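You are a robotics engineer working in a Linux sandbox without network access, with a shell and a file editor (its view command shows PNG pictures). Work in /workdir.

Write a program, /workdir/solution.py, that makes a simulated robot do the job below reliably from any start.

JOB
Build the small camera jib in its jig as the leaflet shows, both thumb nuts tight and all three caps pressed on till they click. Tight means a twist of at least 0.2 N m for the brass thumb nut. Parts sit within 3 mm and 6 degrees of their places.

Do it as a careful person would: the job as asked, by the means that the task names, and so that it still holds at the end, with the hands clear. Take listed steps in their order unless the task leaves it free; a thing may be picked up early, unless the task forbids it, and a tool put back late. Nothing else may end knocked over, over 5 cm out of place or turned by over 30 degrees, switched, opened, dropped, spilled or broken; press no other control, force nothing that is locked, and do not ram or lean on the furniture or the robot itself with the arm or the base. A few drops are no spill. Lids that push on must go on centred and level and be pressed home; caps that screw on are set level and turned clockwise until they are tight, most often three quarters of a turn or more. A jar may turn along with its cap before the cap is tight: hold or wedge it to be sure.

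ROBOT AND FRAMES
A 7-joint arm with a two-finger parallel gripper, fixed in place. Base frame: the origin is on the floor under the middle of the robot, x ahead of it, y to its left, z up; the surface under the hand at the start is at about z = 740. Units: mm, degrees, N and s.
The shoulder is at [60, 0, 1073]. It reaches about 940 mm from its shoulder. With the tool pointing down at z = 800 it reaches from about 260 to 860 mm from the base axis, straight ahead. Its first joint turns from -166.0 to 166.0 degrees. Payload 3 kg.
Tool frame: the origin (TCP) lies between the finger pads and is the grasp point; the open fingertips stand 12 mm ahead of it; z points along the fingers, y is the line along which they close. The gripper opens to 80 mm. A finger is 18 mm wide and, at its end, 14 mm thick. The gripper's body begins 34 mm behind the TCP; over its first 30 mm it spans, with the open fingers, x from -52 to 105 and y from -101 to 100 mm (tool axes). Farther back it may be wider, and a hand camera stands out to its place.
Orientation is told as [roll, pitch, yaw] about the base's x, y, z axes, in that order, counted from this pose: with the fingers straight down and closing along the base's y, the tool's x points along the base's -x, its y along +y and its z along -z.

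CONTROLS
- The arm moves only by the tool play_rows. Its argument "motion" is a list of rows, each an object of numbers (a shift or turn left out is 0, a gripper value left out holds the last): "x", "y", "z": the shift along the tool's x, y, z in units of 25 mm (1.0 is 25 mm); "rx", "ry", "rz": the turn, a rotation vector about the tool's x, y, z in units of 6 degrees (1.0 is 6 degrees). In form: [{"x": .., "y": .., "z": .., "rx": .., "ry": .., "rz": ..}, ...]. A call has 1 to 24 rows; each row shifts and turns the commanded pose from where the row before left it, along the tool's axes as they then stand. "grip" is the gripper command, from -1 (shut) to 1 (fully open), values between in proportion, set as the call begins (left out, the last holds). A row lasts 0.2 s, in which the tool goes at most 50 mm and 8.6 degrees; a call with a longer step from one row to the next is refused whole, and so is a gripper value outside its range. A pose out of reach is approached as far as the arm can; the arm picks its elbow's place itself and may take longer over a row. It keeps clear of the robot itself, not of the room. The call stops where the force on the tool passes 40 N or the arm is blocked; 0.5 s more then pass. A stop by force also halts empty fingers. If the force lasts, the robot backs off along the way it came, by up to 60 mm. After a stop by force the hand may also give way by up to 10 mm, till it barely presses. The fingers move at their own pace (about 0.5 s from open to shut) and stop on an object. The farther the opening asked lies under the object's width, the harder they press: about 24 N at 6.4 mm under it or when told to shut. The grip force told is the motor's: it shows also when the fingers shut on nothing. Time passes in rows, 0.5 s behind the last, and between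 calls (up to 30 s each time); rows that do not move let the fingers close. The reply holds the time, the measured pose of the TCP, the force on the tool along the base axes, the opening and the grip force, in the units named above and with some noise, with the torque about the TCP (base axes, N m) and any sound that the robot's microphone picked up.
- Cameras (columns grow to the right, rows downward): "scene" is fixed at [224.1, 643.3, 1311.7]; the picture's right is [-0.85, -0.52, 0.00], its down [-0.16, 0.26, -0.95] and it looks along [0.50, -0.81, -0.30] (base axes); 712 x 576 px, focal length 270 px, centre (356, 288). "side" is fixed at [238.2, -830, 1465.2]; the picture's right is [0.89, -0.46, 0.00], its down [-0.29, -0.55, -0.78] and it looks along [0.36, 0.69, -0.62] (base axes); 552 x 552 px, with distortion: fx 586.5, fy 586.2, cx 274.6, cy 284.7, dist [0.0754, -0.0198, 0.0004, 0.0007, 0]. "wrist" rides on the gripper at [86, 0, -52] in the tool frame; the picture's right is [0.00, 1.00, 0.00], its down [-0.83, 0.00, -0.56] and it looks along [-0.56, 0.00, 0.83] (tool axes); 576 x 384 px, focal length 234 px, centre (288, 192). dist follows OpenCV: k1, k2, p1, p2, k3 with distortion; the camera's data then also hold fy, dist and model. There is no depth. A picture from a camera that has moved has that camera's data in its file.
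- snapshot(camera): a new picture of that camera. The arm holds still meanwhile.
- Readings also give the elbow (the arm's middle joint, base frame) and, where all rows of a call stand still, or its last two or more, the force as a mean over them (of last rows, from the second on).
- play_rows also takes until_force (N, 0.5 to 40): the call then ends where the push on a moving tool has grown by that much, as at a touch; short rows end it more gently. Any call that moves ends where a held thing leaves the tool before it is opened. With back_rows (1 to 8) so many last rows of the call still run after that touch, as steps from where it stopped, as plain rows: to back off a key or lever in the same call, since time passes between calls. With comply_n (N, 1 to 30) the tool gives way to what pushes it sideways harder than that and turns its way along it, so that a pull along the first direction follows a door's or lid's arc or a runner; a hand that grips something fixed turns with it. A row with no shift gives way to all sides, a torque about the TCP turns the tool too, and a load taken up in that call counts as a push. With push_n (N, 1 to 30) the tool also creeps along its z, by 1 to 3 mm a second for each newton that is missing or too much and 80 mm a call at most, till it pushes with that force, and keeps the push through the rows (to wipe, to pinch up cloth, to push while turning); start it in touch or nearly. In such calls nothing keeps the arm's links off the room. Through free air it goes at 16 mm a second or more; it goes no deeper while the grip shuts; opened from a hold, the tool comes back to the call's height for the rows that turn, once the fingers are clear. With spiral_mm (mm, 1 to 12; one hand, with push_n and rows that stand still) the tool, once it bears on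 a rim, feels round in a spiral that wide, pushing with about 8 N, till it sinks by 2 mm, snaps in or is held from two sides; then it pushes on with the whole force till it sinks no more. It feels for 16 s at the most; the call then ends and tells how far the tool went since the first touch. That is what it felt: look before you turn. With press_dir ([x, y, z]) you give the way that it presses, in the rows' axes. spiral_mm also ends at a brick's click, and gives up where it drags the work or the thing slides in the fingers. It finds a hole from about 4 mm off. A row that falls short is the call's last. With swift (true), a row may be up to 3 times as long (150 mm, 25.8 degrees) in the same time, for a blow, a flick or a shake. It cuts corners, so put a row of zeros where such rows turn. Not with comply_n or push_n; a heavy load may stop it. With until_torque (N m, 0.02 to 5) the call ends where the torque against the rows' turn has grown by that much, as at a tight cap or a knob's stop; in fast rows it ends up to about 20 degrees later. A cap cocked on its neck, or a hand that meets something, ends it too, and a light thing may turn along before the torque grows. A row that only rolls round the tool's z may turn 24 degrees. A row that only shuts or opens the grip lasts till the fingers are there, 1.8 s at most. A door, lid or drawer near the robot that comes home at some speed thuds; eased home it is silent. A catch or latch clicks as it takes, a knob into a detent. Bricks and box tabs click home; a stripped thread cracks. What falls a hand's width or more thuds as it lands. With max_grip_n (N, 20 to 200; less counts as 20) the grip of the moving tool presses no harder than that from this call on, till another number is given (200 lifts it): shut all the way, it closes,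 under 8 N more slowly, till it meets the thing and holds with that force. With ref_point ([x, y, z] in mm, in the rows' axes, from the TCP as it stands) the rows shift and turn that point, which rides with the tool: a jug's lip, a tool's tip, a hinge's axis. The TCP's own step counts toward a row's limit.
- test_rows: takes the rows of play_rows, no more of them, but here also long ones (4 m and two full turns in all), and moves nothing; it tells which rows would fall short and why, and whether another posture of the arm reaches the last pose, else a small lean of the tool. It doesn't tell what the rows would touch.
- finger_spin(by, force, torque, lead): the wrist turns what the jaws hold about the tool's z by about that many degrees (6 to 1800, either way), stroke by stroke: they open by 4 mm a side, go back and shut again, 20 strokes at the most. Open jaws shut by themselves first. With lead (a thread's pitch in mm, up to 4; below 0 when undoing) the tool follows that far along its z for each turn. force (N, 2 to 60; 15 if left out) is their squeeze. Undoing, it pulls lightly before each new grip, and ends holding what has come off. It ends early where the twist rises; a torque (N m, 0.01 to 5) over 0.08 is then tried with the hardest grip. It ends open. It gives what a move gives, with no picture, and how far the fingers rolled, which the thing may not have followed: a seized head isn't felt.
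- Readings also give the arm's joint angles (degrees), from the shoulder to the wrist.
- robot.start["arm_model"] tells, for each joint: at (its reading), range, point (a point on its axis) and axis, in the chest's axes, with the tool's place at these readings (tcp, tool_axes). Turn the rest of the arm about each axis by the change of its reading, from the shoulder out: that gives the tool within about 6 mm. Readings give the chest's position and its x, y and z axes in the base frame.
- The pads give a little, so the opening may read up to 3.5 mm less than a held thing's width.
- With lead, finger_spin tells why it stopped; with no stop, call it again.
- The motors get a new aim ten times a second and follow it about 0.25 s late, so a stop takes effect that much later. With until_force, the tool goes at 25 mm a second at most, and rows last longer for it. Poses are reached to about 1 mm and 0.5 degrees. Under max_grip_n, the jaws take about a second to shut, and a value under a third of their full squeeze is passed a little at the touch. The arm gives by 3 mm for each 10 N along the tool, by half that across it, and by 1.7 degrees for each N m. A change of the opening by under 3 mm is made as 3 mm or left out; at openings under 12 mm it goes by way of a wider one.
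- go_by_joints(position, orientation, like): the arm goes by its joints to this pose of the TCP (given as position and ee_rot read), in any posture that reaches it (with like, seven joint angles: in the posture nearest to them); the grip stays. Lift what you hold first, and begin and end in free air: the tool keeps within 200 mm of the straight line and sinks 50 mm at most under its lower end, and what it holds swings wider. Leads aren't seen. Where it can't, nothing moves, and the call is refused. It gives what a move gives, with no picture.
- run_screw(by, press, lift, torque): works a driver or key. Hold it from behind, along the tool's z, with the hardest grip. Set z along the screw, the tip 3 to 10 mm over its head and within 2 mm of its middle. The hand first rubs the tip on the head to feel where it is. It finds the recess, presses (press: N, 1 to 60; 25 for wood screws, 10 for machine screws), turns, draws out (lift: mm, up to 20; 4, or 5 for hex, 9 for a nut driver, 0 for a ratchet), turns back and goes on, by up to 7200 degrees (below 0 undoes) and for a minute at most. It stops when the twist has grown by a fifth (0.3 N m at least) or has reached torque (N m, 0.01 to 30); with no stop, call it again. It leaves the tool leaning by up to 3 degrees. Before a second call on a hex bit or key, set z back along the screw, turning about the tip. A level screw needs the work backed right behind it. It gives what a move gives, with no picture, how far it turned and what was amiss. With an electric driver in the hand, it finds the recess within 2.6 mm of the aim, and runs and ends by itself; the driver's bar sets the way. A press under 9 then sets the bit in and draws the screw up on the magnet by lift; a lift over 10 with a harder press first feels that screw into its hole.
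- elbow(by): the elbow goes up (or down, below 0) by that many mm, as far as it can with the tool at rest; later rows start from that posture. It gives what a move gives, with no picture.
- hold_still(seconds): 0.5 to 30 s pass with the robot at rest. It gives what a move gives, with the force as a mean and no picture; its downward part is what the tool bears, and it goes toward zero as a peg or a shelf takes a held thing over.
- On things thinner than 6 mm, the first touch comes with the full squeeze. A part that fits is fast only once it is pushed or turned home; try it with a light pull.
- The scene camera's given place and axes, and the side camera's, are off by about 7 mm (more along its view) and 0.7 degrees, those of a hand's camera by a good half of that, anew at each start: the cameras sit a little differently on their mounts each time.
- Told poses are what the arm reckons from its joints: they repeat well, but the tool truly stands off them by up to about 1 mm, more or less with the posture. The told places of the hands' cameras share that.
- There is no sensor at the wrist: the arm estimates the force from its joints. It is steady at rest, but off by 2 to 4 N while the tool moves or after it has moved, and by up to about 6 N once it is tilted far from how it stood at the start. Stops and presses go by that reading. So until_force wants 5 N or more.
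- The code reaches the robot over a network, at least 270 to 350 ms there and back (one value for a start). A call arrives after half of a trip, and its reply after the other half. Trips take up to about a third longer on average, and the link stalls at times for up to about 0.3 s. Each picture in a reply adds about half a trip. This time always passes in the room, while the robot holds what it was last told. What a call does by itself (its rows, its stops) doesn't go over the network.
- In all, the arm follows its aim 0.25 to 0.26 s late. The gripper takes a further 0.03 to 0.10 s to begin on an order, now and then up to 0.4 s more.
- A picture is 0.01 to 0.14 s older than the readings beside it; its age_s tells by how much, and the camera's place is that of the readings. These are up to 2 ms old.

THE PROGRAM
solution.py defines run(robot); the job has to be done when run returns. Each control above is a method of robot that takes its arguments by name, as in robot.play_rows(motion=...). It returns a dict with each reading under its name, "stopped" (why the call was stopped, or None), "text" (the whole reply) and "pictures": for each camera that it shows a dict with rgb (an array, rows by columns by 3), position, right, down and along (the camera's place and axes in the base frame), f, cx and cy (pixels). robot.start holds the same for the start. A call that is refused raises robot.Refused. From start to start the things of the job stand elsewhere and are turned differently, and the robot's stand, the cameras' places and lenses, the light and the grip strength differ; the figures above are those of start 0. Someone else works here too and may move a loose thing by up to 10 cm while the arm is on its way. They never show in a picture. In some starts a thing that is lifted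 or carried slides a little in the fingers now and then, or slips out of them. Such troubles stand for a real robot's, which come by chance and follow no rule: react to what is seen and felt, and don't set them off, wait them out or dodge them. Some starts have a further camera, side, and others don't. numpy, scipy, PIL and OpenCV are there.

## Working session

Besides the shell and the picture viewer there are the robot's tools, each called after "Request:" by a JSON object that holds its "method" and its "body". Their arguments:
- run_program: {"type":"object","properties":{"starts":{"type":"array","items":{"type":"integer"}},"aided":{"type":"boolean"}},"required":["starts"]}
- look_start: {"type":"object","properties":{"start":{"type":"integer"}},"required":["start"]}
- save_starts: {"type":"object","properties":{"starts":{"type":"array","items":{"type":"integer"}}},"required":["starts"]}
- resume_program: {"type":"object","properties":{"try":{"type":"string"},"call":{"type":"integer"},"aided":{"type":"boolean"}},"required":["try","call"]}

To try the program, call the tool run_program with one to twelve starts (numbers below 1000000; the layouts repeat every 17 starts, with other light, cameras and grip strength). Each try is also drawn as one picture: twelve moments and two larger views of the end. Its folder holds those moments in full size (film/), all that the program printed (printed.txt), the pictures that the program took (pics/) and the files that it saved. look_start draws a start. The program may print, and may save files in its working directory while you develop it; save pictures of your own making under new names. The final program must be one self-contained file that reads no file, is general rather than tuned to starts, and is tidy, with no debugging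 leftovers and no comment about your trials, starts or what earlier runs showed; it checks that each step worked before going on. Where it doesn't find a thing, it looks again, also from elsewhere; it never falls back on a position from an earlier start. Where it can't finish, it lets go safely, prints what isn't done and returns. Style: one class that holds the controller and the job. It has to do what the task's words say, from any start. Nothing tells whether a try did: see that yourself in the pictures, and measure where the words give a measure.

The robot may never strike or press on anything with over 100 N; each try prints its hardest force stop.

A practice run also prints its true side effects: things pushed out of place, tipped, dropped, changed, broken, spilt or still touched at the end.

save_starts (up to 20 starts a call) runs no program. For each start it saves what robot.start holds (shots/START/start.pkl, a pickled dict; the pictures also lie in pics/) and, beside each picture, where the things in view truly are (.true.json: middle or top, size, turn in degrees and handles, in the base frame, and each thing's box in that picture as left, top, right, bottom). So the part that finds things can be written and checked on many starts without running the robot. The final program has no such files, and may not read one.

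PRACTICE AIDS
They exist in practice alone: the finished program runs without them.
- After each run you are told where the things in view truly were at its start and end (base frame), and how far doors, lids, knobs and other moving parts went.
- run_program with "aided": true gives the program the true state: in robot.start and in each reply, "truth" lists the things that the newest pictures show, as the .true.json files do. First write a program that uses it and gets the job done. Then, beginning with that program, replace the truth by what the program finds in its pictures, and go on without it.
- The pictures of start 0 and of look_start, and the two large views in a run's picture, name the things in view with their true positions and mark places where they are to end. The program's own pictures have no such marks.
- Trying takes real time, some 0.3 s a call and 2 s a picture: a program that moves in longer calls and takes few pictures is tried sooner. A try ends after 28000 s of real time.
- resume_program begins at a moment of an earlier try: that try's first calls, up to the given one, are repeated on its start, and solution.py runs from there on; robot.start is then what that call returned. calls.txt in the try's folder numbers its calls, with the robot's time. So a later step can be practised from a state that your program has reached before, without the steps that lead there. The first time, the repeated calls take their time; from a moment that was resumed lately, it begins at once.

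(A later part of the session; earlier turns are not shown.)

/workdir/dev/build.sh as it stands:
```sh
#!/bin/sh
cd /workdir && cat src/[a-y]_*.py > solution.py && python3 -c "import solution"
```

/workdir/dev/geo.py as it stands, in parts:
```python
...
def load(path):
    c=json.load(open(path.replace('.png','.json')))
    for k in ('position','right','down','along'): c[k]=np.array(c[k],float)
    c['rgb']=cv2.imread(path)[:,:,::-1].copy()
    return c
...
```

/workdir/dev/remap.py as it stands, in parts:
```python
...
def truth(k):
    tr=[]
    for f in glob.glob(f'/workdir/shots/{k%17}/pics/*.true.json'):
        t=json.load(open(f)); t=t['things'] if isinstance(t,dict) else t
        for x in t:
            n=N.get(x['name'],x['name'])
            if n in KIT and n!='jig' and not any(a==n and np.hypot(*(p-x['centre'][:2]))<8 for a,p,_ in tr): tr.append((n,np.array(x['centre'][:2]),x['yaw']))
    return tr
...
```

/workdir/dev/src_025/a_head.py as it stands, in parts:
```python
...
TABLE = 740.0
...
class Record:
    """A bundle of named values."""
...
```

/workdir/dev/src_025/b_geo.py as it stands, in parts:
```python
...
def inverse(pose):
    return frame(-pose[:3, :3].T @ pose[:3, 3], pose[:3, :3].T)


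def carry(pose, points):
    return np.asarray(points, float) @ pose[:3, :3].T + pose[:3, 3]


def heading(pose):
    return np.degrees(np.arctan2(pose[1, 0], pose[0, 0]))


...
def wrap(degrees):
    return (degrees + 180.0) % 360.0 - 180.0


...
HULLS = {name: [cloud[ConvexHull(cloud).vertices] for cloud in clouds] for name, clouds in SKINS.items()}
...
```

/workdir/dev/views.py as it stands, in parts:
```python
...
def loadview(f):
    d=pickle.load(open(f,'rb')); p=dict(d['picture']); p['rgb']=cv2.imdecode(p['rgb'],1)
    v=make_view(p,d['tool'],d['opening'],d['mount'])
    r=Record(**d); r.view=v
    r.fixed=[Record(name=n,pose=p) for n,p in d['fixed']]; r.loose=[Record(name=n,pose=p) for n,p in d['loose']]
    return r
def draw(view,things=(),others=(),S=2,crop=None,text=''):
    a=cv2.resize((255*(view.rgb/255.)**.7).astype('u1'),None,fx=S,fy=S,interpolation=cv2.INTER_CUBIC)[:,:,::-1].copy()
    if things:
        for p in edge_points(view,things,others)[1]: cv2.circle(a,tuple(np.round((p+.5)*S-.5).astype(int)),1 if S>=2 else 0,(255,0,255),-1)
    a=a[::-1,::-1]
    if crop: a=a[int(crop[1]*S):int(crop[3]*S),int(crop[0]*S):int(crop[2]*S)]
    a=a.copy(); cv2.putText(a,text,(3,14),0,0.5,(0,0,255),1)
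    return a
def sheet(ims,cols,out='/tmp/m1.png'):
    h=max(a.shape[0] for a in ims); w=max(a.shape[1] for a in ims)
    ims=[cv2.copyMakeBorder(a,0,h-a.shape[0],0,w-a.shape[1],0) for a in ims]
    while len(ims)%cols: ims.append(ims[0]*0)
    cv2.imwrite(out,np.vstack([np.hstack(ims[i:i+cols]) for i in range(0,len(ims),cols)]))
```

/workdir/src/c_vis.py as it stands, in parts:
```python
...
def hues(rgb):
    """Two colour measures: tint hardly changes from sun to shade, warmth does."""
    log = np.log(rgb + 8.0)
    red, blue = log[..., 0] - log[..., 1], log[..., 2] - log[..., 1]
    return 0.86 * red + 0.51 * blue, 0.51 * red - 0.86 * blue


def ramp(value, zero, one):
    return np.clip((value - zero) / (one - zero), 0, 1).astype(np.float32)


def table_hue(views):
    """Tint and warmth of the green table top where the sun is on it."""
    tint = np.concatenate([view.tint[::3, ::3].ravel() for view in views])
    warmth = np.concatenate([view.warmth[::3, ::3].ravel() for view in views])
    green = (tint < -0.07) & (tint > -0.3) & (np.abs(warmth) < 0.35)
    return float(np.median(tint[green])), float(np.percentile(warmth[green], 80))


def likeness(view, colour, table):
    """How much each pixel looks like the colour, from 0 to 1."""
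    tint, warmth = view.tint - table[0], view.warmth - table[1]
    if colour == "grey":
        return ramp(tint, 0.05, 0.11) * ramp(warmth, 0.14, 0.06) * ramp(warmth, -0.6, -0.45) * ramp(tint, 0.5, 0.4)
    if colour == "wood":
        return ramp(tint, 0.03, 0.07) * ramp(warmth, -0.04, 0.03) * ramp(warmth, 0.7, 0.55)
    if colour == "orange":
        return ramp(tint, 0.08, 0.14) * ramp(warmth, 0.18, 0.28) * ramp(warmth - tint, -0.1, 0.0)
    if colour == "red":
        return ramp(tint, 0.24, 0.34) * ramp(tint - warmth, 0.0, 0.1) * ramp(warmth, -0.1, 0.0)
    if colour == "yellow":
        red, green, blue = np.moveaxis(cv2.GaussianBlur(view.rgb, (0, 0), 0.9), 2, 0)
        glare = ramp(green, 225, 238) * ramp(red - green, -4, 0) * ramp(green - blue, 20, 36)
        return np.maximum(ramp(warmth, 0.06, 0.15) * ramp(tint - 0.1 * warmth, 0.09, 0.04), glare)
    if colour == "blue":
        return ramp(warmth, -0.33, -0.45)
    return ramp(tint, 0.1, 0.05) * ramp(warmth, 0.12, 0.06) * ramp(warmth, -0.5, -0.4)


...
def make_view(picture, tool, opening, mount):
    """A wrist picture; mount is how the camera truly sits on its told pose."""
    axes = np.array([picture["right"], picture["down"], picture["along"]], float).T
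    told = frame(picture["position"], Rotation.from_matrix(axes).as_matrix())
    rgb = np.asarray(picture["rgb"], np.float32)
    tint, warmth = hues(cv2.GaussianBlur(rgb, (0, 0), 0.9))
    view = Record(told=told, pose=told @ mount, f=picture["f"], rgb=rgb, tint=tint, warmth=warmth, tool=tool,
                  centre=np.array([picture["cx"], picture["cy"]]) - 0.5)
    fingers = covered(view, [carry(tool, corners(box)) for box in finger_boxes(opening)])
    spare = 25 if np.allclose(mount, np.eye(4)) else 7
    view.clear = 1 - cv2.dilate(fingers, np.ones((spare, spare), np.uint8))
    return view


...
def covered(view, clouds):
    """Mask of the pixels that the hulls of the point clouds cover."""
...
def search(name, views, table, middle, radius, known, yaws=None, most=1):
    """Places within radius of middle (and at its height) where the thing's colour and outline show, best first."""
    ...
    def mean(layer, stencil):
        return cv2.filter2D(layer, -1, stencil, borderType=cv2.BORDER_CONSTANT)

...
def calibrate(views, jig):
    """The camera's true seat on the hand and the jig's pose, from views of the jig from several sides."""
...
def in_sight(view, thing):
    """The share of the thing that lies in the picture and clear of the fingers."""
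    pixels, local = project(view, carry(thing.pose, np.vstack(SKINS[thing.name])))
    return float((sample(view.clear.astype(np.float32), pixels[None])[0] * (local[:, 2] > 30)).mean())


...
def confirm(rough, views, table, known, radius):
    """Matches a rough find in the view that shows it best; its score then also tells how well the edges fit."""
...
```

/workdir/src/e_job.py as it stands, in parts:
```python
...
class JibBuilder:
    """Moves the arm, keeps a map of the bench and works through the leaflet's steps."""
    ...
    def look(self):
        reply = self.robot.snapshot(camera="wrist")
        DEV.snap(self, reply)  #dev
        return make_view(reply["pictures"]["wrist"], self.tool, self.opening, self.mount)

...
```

```bash
cd /workdir; cat > dev/light.py <<'E'
from views import *
import os
rows=[]
for k in sorted(int(x) for x in os.listdir('/workdir/shots')):
    s=pickle.load(open(f'/workdir/shots/{k}/start.pkl','rb'))
    class R: start=s
    b=JibBuilder(R); v=make_view(s['pictures']['wrist'],b.tool,80,np.eye(4))
    try: table=table_hue([v])
    except Exception as e: print(k,'no table'); continue
    green=(v.tint<-0.07)&(v.tint>-0.3)&(np.abs(v.warmth)<0.35)
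    g=v.rgb[...,1][green]
    grey=v.rgb.mean(2); hp=grey-cv2.GaussianBlur(grey,(0,0),1.0)
    noise=np.median(np.abs(hp[green])); 
    gx=np.hypot(cv2.Sobel(grey,-1,1,0),cv2.Sobel(grey,-1,0,1)); g2=cv2.GaussianBlur(grey,(0,0),2); gy=np.hypot(cv2.Sobel(g2,-1,1,0),cv2.Sobel(g2,-1,0,1))
    sharp=np.percentile(gx,99)/np.percentile(gy,99)
    rows.append((k,table[0],table[1],np.percentile(g,85),np.percentile(g,8),green.mean(),noise,sharp,(v.rgb[...,0]>250).mean()))
A=np.array(rows); names='tint warmth bright shade green noise sharp clip'.split()
for i,n in enumerate(names,1):
    o=A[:,i].argsort(); old=A[A[:,0]<39,i]
    print(n,'low',[(int(A[j,0]),round(float(A[j,i]),2)) for j in o[:5]],'high',[(int(A[j,0]),round(float(A[j,i]),2)) for j in o[::-1][:5]],'0-16:',old.min().round(2),old.max().round(2),'39:',A[A[:,0]==39,i].round(2))
ks=sorted({int(A[j,0]) for i in range(1,9) for j in (*A[:,i].argsort()[:2],*A[:,i].argsort()[-2:])})
print(ks)
ims=[cv2.putText(cv2.resize(cv2.imread(f'/workdir/shots/{k}/pics/000_wrist.png')[::-1,::-1],(288,192),interpolation=cv2.INTER_AREA),str(k),(3,14),0,0.5,(0,0,255),1) for k in ks]
sheet(ims,6)
E
cd dev; python3 light.py
```

```text
tint low [(1111, -0.22), (1109, -0.2), (1105, -0.19), (1009, -0.19), (1051, -0.19)] high [(1026, -0.1), (1093, -0.1), (1113, -0.11), (1015, -0.11), (1102, -0.11)] 0-16: -0.17 -0.12 39: [-0.16]
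warmth low [(1109, -0.02), (1051, 0.01), (1024, 0.01), (1110, 0.01), (13, 0.02)] high [(1071, 0.26), (1026, 0.23), (1015, 0.22), (1063, 0.21), (1093, 0.21)] 0-16: 0.02 0.19 39: [0.09]
bright low [(1035, 134.0), (1045, 143.0), (1066, 143.0), (1004, 144.0), (1017, 149.0)] high [(39, 253.0), (1108, 235.0), (1050, 220.0), (1019, 216.0), (1000, 210.0)] 0-16: 152.0 200.0 39: [253.]
shade low [(1016, 27.0), (1046, 27.0), (1066, 27.0), (1017, 29.0), (1, 30.0)] high [(1086, 170.0), (1047, 139.0), (1028, 82.0), (1084, 76.0), (1105, 76.0)] 0-16: 30.0 59.0 39: [63.]
green low [(10, 0.44), (1067, 0.47), (1115, 0.47), (1055, 0.48), (1091, 0.49)] high [(1116, 0.73), (1069, 0.73), (1085, 0.73), (1111, 0.73), (1084, 0.72)] 0-16: 0.44 0.72 39: [0.65]
noise low [(1080, 0.56), (1053, 0.59), (1066, 0.62), (1052, 0.63), (1009, 0.64)] high [(1006, 1.89), (1028, 1.86), (1040, 1.75), (1035, 1.67), (1051, 1.67)] 0-16: 0.76 1.54 39: [0.95]
sharp low [(1053, 1.67), (1026, 1.68), (1066, 1.72), (1041, 1.73), (1020, 1.74)] high [(1076, 3.65), (1035, 3.45), (1028, 3.37), (1027, 3.19), (1100, 3.19)] 0-16: 1.78 2.87 39: [2.27]
clip low [(10, 0.0), (1004, 0.0), (1009, 0.0), (1024, 0.0), (1044, 0.0)] high [(1092, 0.13), (39, 0.13), (1078, 0.13), (1011, 0.12), (1029, 0.12)] 0-16: 0.0 0.09 39: [0.13]
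[10, 39, 1004, 1006, 1016, 1026, 1028, 1035, 1045, 1046, 1047, 1051, 1053, 1067, 1069, 1071, 1076, 1080, 1086, 1092, 1093, 1108, 1109, 1111, 1116]
```

View /tmp/m1.png

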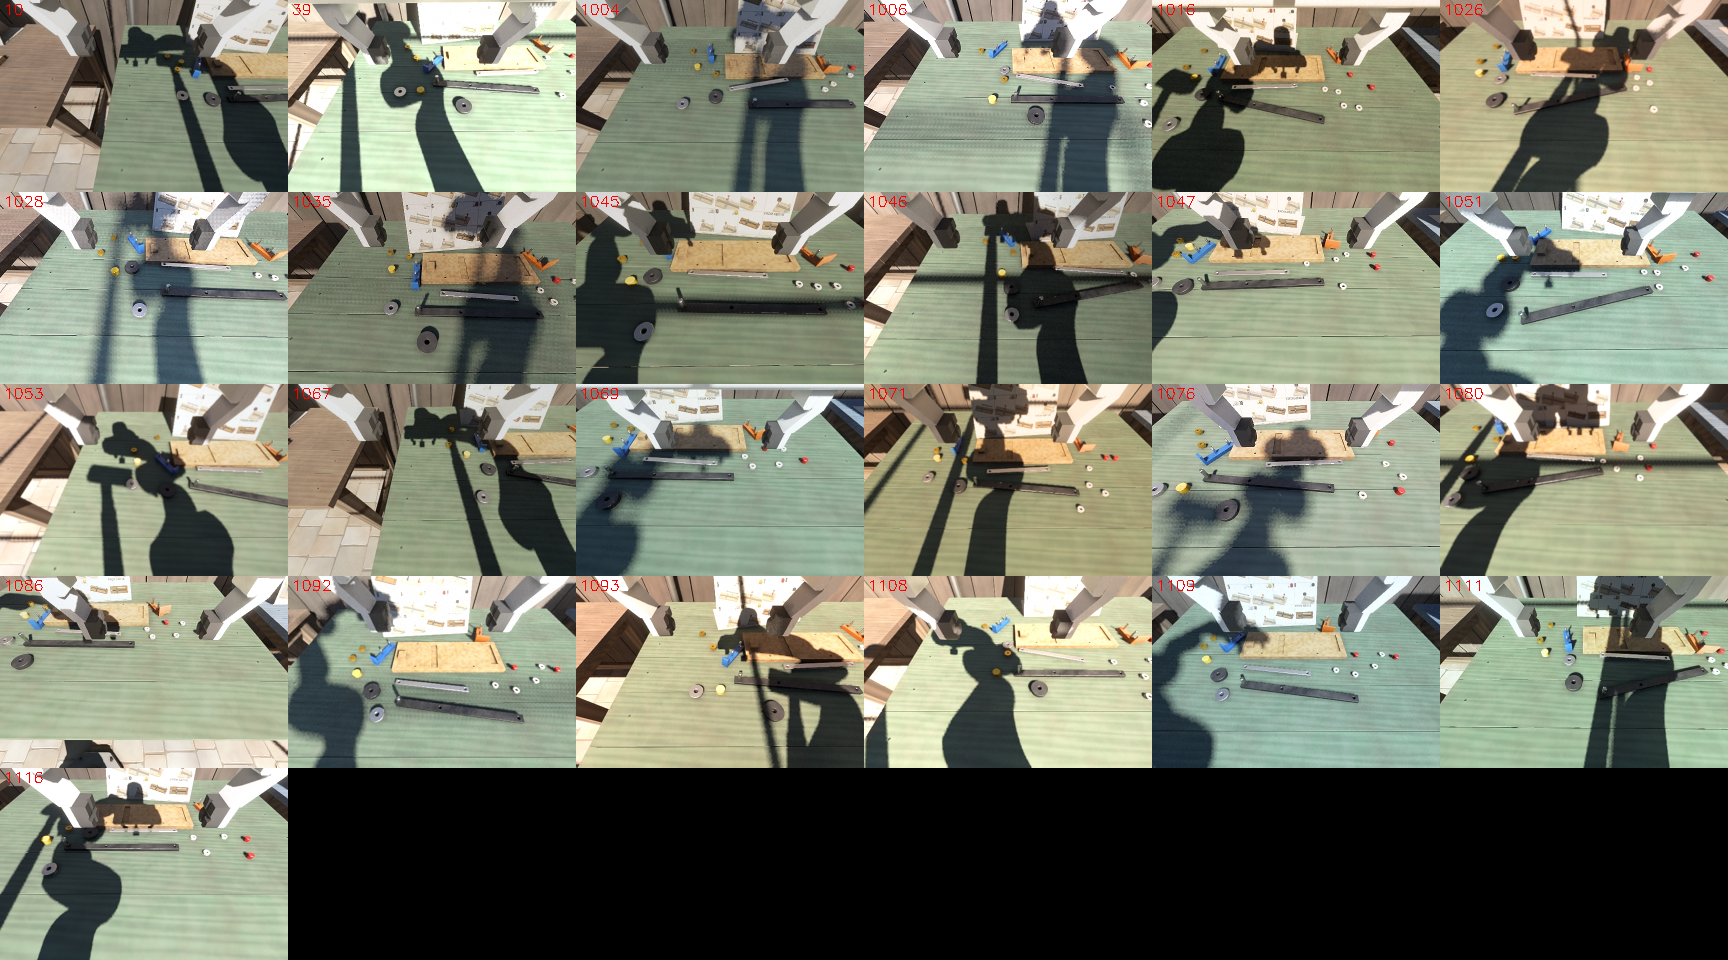

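```bash
cd /workdir; cat > /tmp/ed.py <<'E'
def sub(path, old, new):
    s=open(path).read(); assert s.count(old)==1,(path,old,s.count(old)); open(path,'w').write(s.replace(old,new))
V='src/c_vis.py'
sub(V,'''    tint, warmth = view.tint - table[0], view.warmth - table[1]
''','''    tint, warmth = view.tint - table[0], view.warmth - table[1]
    red, green, blue = np.moveaxis(view.soft, 2, 0)
''')
sub(V,'''        return ramp(tint, 0.03, 0.07) * ramp(warmth, -0.04, 0.03) * ramp(warmth, 0.7, 0.55)
''','''        glare = ramp(red, 244, 251) * ramp(red - blue, 8, 18)
        return np.maximum(ramp(tint, 0.03, 0.07) * ramp(warmth, -0.04, 0.03) * ramp(warmth, 0.7, 0.55), glare)
''')
sub(V,'''        red, green, blue = np.moveaxis(cv2.GaussianBlur(view.rgb, (0, 0), 0.9), 2, 0)
        glare = ramp(green''','''        glare = ramp(green''')
sub(V,'''    tint, warmth = hues(cv2.GaussianBlur(rgb, (0, 0), 0.9))
    view = Record(told=told, pose=told @ mount, f=picture["f"], rgb=rgb, tint=tint, warmth=warmth, tool=tool,
''','''    soft = cv2.GaussianBlur(rgb, (0, 0), 0.9)
    tint, warmth = hues(soft)
    view = Record(told=told, pose=told @ mount, f=picture["f"], rgb=rgb, soft=soft, tint=tint, warmth=warmth,
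''')
E
python3 /tmp/ed.py; grep -n "view.tool" src/*.py dev/*.py | head -3; dev/build.sh; cat > dev/jigs.py <<'E'
"""rough jig search and calibration on the first views of runs"""
from views import *
for d in [d for a in sys.argv[1:] for d in sorted(glob.glob(f'/workdir/runs/{a}*'))]:
    fs=sorted(glob.glob(d+'/view_*.pkl'))
    if len(fs)<11: continue
    views=[loadview(f).view for f in fs[:11]]
    table=table_hue(views[:6])
    f=search('jig',views[:6],table,(650,-100,TABLE),400,[])
    if not f: print(d[-13:],'NONE'); continue
    res=calibrate(views[6:]+[views[4]],f[0])
    print(d[-13:],f[0].pose[:2,3],round(heading(f[0].pose),1),round(f[0].score,2),'|',res.pose[:2,3],round(heading(res.pose),2),res.used)
E
cd dev; python3 jigs.py 026 022 021
```

```text
s/026_start38 [ 746. -128.] 0.0 0.84 | [ 748.99 -130.74] 0.01 6
s/026_start39 [ 746. -132.] -1.2 0.66 | [ 749.28 -130.53] 0.06 6
s/026_start40 [ 750. -132.] 0.0 0.66 | [ 749.34 -128.82] 0.04 6
s/026_start41 [ 750. -128.] 0.0 0.68 | [ 749.63 -129.31] 0.22 6
s/026_start42 [ 750. -128.] 0.0 0.74 | [ 750.65 -129.59] -0.01 6
s/026_start43 [ 746. -132.] 0.0 0.62 | [ 750.09 -131.62] -0.06 6
s/022_start20 [ 750. -132.] -1.2 0.79 | [ 751.   -129.76] -0.01 6
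s/022_start24 [ 746. -132.] 0.0 0.74 | [ 749.55 -129.91] 0.09 6
s/022_start25 [ 754. -128.] 0.0 0.65 | [ 749.33 -130.67] 0.15 6
s/022_start26 [ 746. -128.] 0.0 0.72 | [ 749.22 -130.68] 0.04 6
s/022_start27 [ 750. -128.] 0.0 0.71 | [ 749.86 -131.05] 0.01 6
s/022_start28 [ 746. -132.] 0.0 0.69 | [ 748.65 -129.98] 0.0 6
s/022_start29 [ 750. -128.] 0.0 0.78 | [ 749.32 -128.64] 0.1 6
s/022_start30 [ 750. -132.] -1.2 0.78 | [ 748.84 -129.14] -0.02 6
s/022_start31 [ 746. -128.] -1.2 0.74 | [ 749.03 -129.91] 0.06 6
s/022_start32 [ 750. -124.] 0.0 0.69 | [ 750.91 -130.02] -0.11 6
s/022_start33 [ 750. -128.] 0.0 0.71 | [ 750.2  -129.23] 0.18 6
s/021_start17 [ 754. -128.] 0.0 0.65 | [ 750.93 -129.58] -0.04 6
s/021_start18 [ 750. -124.] 0.0 0.65 | [ 750.   -130.58] 0.1 6
s/021_start19 [ 750. -132.] 0.0 0.66 | [ 748.67 -130.04] -0.09 6
s/021_start21 [ 750. -128.] -1.2 0.69 | [ 749.75 -130.61] 0.02 6
s/021_start22 [ 750. -128.] 0.0 0.76 | [ 749.64 -130.08] -0.18 6
s/021_start23 [ 750. -128.] 0.0 0.69 | [ 750.13 -130.18] -0.14 6
```

```bash
cd /workdir; n=$(grep "TROUBLE" runs/026_start43/log.txt | head -1 | awk -F'[][]' '{print $2}'); grep -v "  > " runs/026_start43/log.txt | awk -F'[][]' -v n=$n '$2>=n-85 && $2<=n+45' | cut -c1-190; grep "map" runs/026_start43/log.txt | grep -oE "^\[[0-9]+\]|spacer [^;]*" | tr '\n' ' '
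```

```text
[66]   seen spacer [ 631.87 -337.93  740.  ] 0.0 0.79 was [ 631.94 -337.71  740.  ]
[66]   pick spacer 0 2.3 lean 0 yaw -15.0 open 38 early 0 left None cost 9.51
[70]   still [ 0.16  0.02 -0.   -0.    0.    0.  ] 0.76
[75]   seen spacer [ 631.86 -337.96  740.  ] -0.0 0.63 was [ 631.87 -337.93  740.  ]
[75]   pick spacer 0 2.3 lean 0 yaw -15.0 open 38 early 0 left None cost 9.51
[79]   still [ 0.37  0.21 -0.    0.    0.    0.  ] 0.78
[90]   study spacer [ 631.37 -337.8   744.  ] slant 0.0 up [-0.  0.  1.] score 0.79 TRUE None
[93]   seen spacer [ 632.04 -338.07  740.  ] -0.0 0.64 was [ 631.37 -337.8   740.  ]
[93]   pick spacer 0 2.3 lean 0 yaw -15.0 open 38 early 0 left None cost 9.51
[96]   still [-0.02  0.41 -0.    0.    0.   -0.  ] 0.78
[107]   study spacer [ 631.33 -337.8   744.  ] slant 0.0 up [-0. -0.  1.] score 0.79 TRUE None
[110]   seen spacer [ 631.83 -337.91  740.  ] 0.0 0.72 was [ 631.33 -337.8   740.  ]
[110]   pick spacer 0 2.3 lean 0 yaw -15.0 open 38 early 0 left None cost 9.51
[113]   still [ 0.35  0.02 -0.   -0.    0.    0.  ] 0.77
[124]   study spacer [ 631.48 -337.72  744.  ] slant 0.0 up [-0.  0.  1.] score 0.78 TRUE None
[127]   seen spacer [ 631.75 -338.08  740.  ] 0.0 0.67 was [ 631.48 -337.72  740.  ]
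[127]   pick spacer 0 2.3 lean 0 yaw -15.0 open 38 early 0 left None cost 9.51
[130]   still [-0.    0.52 -0.    0.    0.   -0.  ] 0.81
[141]   study spacer [ 631.32 -337.61  744.  ] slant 0.0 up [-0. -0.  1.] score 0.75 TRUE None
[144]   seen spacer [ 631.53 -337.72  740.  ] 0.0 0.7 was [ 631.32 -337.61  740.  ]
[144]   pick spacer 0 2.3 lean 0 yaw -15.0 open 38 early 0 left None cost 9.51
[147]   still [ 0.53 -0.13 -0.   -0.    0.    0.  ] 0.74
[149] TROUBLE the spacer cannot be gripped
[164] map boom 543,-137,740 -79 s0.62; levelling bar 651,-176,740 85 s0.45; large counterweight 570,134,740 0 s0.62; small counterweight 469,133,740 0 s0.76; post cap 636,169,740 -0 s0.82; t
[173]   study spacer [ 631.43 -337.84  744.  ] slant 0.0 up [-0.  0.  1.] score 0.79 TRUE None
[176]   seen spacer [ 631.78 -337.9   740.  ] 0.0 0.78 was [ 631.43 -337.84  740.  ]
[176]   pick spacer 0 2.3 lean 3 yaw 45.0 open 38 early 0 left None cost 15.55
[180]   still [-0.08  0.43 -0.   -0.    0.   -0.  ] 0.78
[185]   hold [-0.91 -0.23 -0.11  0.07 -0.06 -0.  ] 0.44 wide [ 4.23 -0.16  1.45  0.03  1.05 -0.  ] 0.52 shift 4.8
[185]   local [-0.48  0.15  0.   -0.    0.   -0.02] 0.97
[188]   down [-0.11  0.57 -0.1 ]
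[193]   check spacer [ 1.03 -1.05 -0.   -0.   -0.   -0.  ] 0.92
[193] STEP spacer t 385.4
[23] spacer 595,-385,740 0 s0.74 spacer 651,-486,740 -0 s0.71 spacer 555,-459,740 0 s0.70 spacer 632,-338,740 -0 s0.66 [164] spacer 651,-487,740 -0 s0.72 spacer 554,-460,740 0 s0.71 spacer 595,-386,740 0 s0.69 spacer 632,-338,740 0 s0.64 
```

```bash
cd /workdir; awk -F'[][]' '$2>=66 && $2<=74 || $2>=93 && $2<=99 || $2>=146 && $2<=149 || $2>=179 && $2<=183' runs/026_start43/log.txt | cut -c1-230; cat > /tmp/a.py <<'E'
from views import *
ims=[]
for n in (66,70,180):
    r=loadview(f'/workdir/runs/026_start43/view_{n:03d}.pkl')
    ims.append(draw(r.view,[t for t in r.loose if t.name in ('spacer','levelling bar')],S=1,text=str(n)))
sheet(ims,3)
r=loadview('/workdir/runs/026_start43/view_066.pkl'); print([(t.name,t.pose[:2,3],round(heading(t.pose))) for t in r.loose if t.name in('spacer','levelling bar','boom')])
E
PYTHONPATH=$PYTHONPATH:dev python3 /tmp/a.py
```

```text
[66]   seen spacer [ 631.87 -337.93  740.  ] 0.0 0.79 was [ 631.94 -337.71  740.  ]
[66]   pick spacer 0 2.3 lean 0 yaw -15.0 open 38 early 0 left None cost 9.51
[67]     >  [632.4, -337.6, 780.2] [-0.1, 0.2, -15.4] F [1.3, -1.3, 0.4] T [0.22, 0.2, 0.02] w 79.9 0.0  
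[68]     > grip=-0.05 [632.0, -337.4, 779.7] [-0.1, 0.2, -15.4] F [1.9, -1.3, 0.2] T [0.22, 0.26, 0.06] w 37.8 0.1  
[69]     >  [631.5, -338.1, 779.5] [-0.1, 0.2, -14.9] F [1.9, -0.7, -0.6] T [0.23, 0.38, 0.01] w 37.8 0.0  
[70]   still [ 0.16  0.02 -0.   -0.    0.    0.  ] 0.76
[71]     > until_force=10 [632.2, -338.5, 763.9] [0.4, 0.0, -14.9] F [0.5, -0.2, 1.0] T [0.02, 0.18, 0.05] w 37.8 0.0 STOP row 6: force 
[72]     >  [631.0, -336.7, 778.3] [-0.3, -0.2, -14.9] F [1.2, 0.5, -0.3] T [0.0, 0.17, -0.17] w 37.8 0.0  
[73]     > grip=1 [631.4, -336.7, 778.8] [-0.3, -0.2, -14.9] F [1.1, 0.3, -0.9] T [0.03, 0.2, -0.15] w 79.9 0.1  
[74]     >  [631.3, -337.8, 820.3] [-0.1, 0.0, -30.6] F [1.6, -0.7, -0.8] T [0.07, 0.24, -0.1] w 79.9 0.1  
[93]   seen spacer [ 632.04 -338.07  740.  ] -0.0 0.64 was [ 631.37 -337.8   740.  ]
[93]   pick spacer 0 2.3 lean 0 yaw -15.0 open 38 early 0 left None cost 9.51
[94]     >  [631.9, -337.7, 779.8] [0.0, 0.0, -15.3] F [1.6, -1.2, -0.4] T [0.13, 0.25, 0.02] w 79.9 0.0  
[95]     > grip=-0.05 [631.7, -337.6, 779.8] [0.0, 0.0, -15.3] F [1.9, -0.9, -0.7] T [0.09, 0.28, 0.03] w 38.2 0.0  
[96]   still [-0.02  0.41 -0.    0.    0.   -0.  ] 0.78
[97]     > until_force=10 [632.4, -338.2, 764.1] [0.1, 0.1, -14.8] F [1.8, -2.1, 1.4] T [0.28, 0.17, -0.02] w 38.2 0.1 STOP row 5: force 
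[98]     >  [631.2, -338.1, 778.9] [0.0, -0.1, -15.3] F [0.3, -1.1, -0.3] T [0.17, 0.13, -0.09] w 38.2 0.0  
[99]     > grip=1 [631.7, -338.2, 779.4] [0.0, -0.2, -15.3] F [0.2, -1.2, -0.3] T [0.19, 0.16, -0.05] w 79.9 0.0  
[146]     > grip=-0.05 [631.1, -337.7, 779.3] [-0.1, -0.2, -15.0] F [0.7, -0.5, -1.0] T [0.05, -0.06, 0.05] w 37.8 0.0  
[147]   still [ 0.53 -0.13 -0.   -0.    0.    0.  ] 0.74
[148]     > until_force=10 [632.0, -338.9, 764.2] [0.0, -0.1, -15.0] F [-0.4, 0.0, 2.1] T [-0.14, 0.05, 0.12] w 37.8 0.0 STOP row 6: force 
[149]     >  [631.1, -337.7, 778.6] [0.1, 0.1, -15.0] F [1.3, 0.7, -1.0] T [-0.11, 0.11, -0.07] w 37.8 0.0  
[149] TROUBLE the spacer cannot be gripped
[179]     >  [632.0, -337.4, 779.6] [0.1, -3.1, 45.2] F [0.9, -1.2, 0.6] T [0.23, 0.01, 0.1] w 37.8 0.1  
[180]   still [-0.08  0.43 -0.   -0.    0.   -0.  ] 0.78
[181]     > until_force=10 [631.7, -337.6, 755.3] [0.1, -3.1, 45.2] F [1.2, -0.8, 2.1] T [0.09, 0.09, 0.04] w 37.8 0.0  
[182]     > grip=-1 [631.9, -338.2, 754.4] [0.1, -3.1, 44.7] F [0.9, -0.5, 1.2] T [0.02, 0.08, 0.01] w 20.9 32.0  
[183]     >  [791.3, -75.9, 817.2] [-0.2, -3.1, 0.6] F [1.2, -0.5, 0.2] T [0.03, 0.09, 0.04] w 20.9 32.0  
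[('boom', array([ 542.66, -136.87]), -79), ('spacer', array([ 595.31, -385.34]), 0), ('spacer', array([ 650.88, -486.5 ]), 0), ('spacer', array([ 554.63, -459.43]), 0), ('spacer', array([ 631.94, -337.71]), 0)]
```

View /tmp/m1.png

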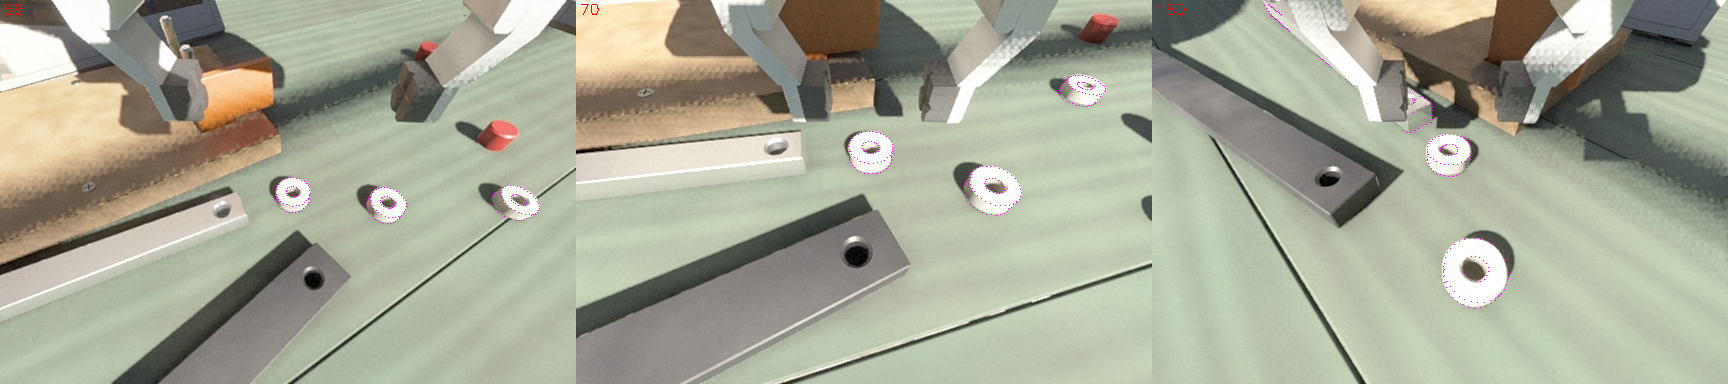

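```bash
cd /workdir; cat > /tmp/a.py <<'E'
from views import *
ims=[]
for d in ('026_start43','022_start26','022_start32','022_start33'):
    fs=sorted(glob.glob(f'/workdir/runs/{d}/view_*.pkl'))
    R=[loadview(f) for f in fs[:12]]; r=R[11]; views=[x.view for x in R[:11]]
    for v in views: v.pose=v.told@r.mount
    known=r.fixed+[t for t in r.loose if t.name=='boom']
    for rough in search('levelling bar',views,r.table,(660,-130,TABLE),520,known):
        place=rough.pose[:3,3]
        order=sorted(views, key=lambda one: -in_sight(one, rough) ** 6 / np.linalg.norm(one.pose[:3, 3] - place) ** 2* (one.pose[2, 3] - place[2]) ** 0.5)
        print(d,place,heading(rough.pose),round(rough.score,2))
        for v in order[:3]:
            s=search('levelling bar',[v],r.table,place,20,known,(heading(rough.pose)-7,heading(rough.pose)+7))
            t=confirm(rough,[v],r.table,known,20)
            print('   ',views.index(v),round(in_sight(v,rough),2),s and round(s[0].score,2),round(t.score,2),t.pose[:2,3])
        v=order[0]; ims+= [draw(v,[confirm(rough,[v],r.table,known,20)],S=1,text=d), cv2.cvtColor((255*likeness(v,'grey',r.table)[::-1,::-1]).astype('u1'),cv2.COLOR_GRAY2BGR)]
sheet(ims[:4],2)
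E
PYTHONPATH=$PYTHONPATH:dev python3 /tmp/a.py
```

```text
026_start43 [960.   77.5 740. ] 25.164516821295507 0.56
    10 1.0 0.66 0.29 [966.91  84.78]
    6 0.72 [] 0.0 [960.   77.5]
    5 0.31 [] 0.0 [960.   77.5]
022_start26 [ 650.  -172.5  740. ] 84.46564861733575 0.67
    7 1.0 0.78 0.36 [ 649.56 -174.03]
    9 1.0 0.74 0.5 [ 649.47 -173.69]
    8 1.0 0.69 0.62 [ 648.97 -173.76]
022_start32 [ 615. -110.  740.] 85.325085310032 0.61
    9 1.0 0.59 0.42 [ 615.95 -110.72]
    7 0.98 0.69 0.53 [ 615.4 -110.9]
    4 1.0 0.59 0.45 [ 615.12 -110.31]
022_start33 [ 652.5 -135.   740. ] 87.04395869542445 0.62
    7 1.0 0.68 0.45 [ 653.38 -135.15]
    9 1.0 0.67 0.5 [ 653.74 -134.91]
    4 1.0 0.63 0.49 [ 653.29 -134.88]
```

View /tmp/m1.png

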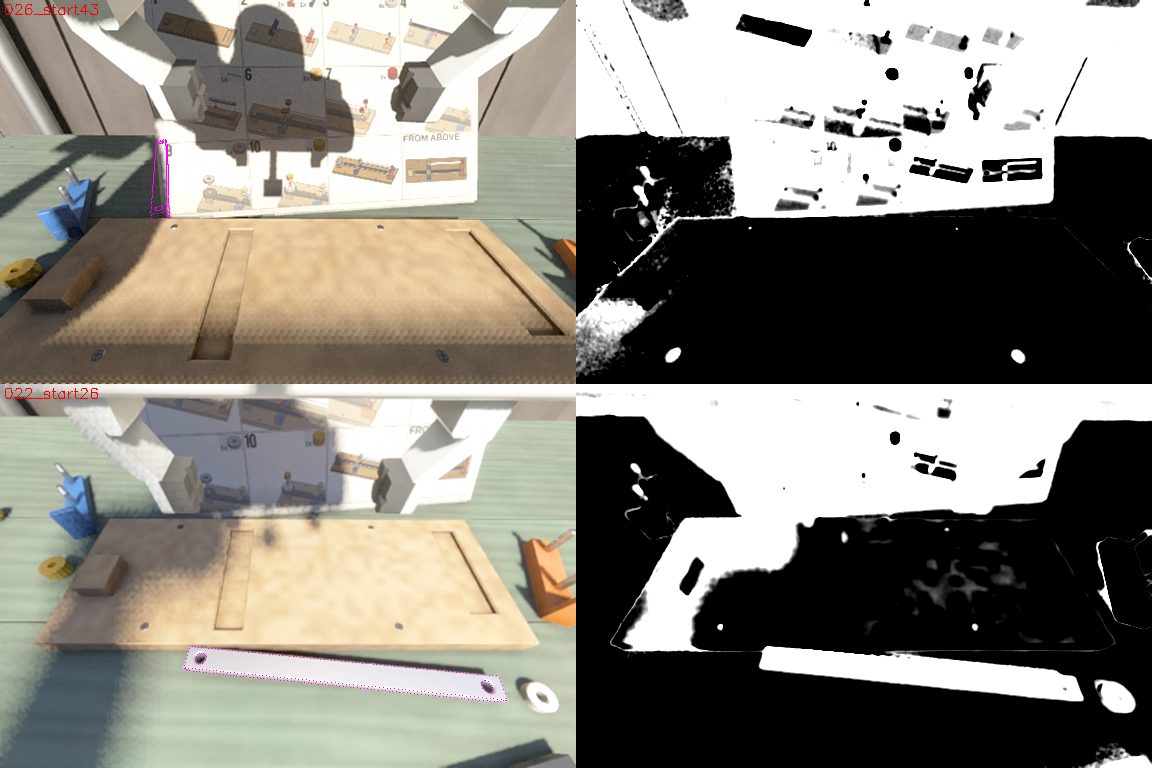

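```bash
cd /workdir; cat > dev/leaf.py <<'E'
from views import *
import json
for d in [d for a in sys.argv[1:] for d in sorted(glob.glob(f'/workdir/runs/{a}*'))]:
    fs=sorted(glob.glob(d+'/view_*.pkl'))
    if len(fs)<12: continue
    k=int(d.split('start')[1]); r=loadview(fs[11]); true=None
    for f in glob.glob(f'/workdir/shots/{k%17}/pics/*.true.json'):
        t=json.load(open(f)); t=t['things'] if isinstance(t,dict) else t
        for x in t:
            if x['name']=='leaflet': true=x
    L=[t for t in r.fixed if t.name=='leaflet']
    if not L or not true: print(d[-11:],L,true); continue
    print(d[-11:],carry(inverse(L[0].pose),true['centre']).round(),round(wrap(true['yaw']+90-heading(L[0].pose)),1),end=' | ')
E
cd dev; python3 leaf.py 021 022 026
```

```text
021_start17 [<solution.Record object at 0x7f4fe38fea50>] None
021_start18 [<solution.Record object at 0x7f4fe38ffaf0>] None
021_start19 [<solution.Record object at 0x7f4fe38feb30>] None
021_start21 [<solution.Record object at 0x7f4fe38ffbd0>] None
021_start22 [<solution.Record object at 0x7f4fe38fec10>] None
021_start23 [<solution.Record object at 0x7f4fe38ffcb0>] None
022_start20 [<solution.Record object at 0x7f4fe38fecf0>] None
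022_start24 [<solution.Record object at 0x7f4fe38ffd90>] None
022_start25 [<solution.Record object at 0x7f4fe38fedd0>] None
022_start26 [<solution.Record object at 0x7f4fe38ffe70>] None
022_start27 [<solution.Record object at 0x7f4fe38feeb0>] None
022_start28 [<solution.Record object at 0x7f4fe38ffa10>] None
022_start29 [<solution.Record object at 0x7f4fe38fef90>] None
022_start30 [<solution.Record object at 0x7f4fe38ff850>] None
022_start31 [<solution.Record object at 0x7f4fe38ff070>] None
022_start32 [<solution.Record object at 0x7f4fe38fe970>] None
022_start33 [<solution.Record object at 0x7f4fe38ff150>] None
026_start38 [<solution.Record object at 0x7f4fe38fe7b0>] None
026_start39 [] None
026_start40 [<solution.Record object at 0x7f4fe38ffaf0>] None
026_start41 [<solution.Record object at 0x7f4fe38fec10>] None
026_start42 [<solution.Record object at 0x7f4fe38ffbd0>] None
026_start43 [<solution.Record object at 0x7f4fe38fecf0>] None
```

```bash
cd /workdir; cat > /tmp/a.py <<'E'
from views import *
T={38:(994,-30,-86),40:(1030,-89,-91),41:(982,-78,-76),42:(983,-165,-98),43:(957,-171,-84)}
ims=[]
for k,t in T.items():
    fs=sorted(glob.glob(f'/workdir/runs/026_start{k}/view_*.pkl')); r=loadview(fs[11])
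    L=r.fixed[1]; print(k,carry(inverse(L.pose),(t[0],t[1],740)).round(),round(t[2]+90-heading(L.pose),1),)
    v=loadview(fs[10]).view; v.pose=v.told@r.mount
    m=covered(v,[carry(L.pose,h) for h in HULLS['leaflet']])
    a=v.rgb.astype('u1')[...,::-1].copy(); cv2.drawContours(a,cv2.findContours(m,0,1)[0],-1,(255,0,255),1); ims.append(a[::-1,::-1][:250])
sheet(ims,3)
E
PYTHONPATH=$PYTHONPATH:dev python3 /tmp/a.py
```

```text
38 [83.  1.  0.] -0.1
40 [87. -3.  0.] 1.1
41 [84. -4.  0.] -0.1
42 [84. -5.  0.] 0.4
43 [83. 15.  0.] 0.2
```

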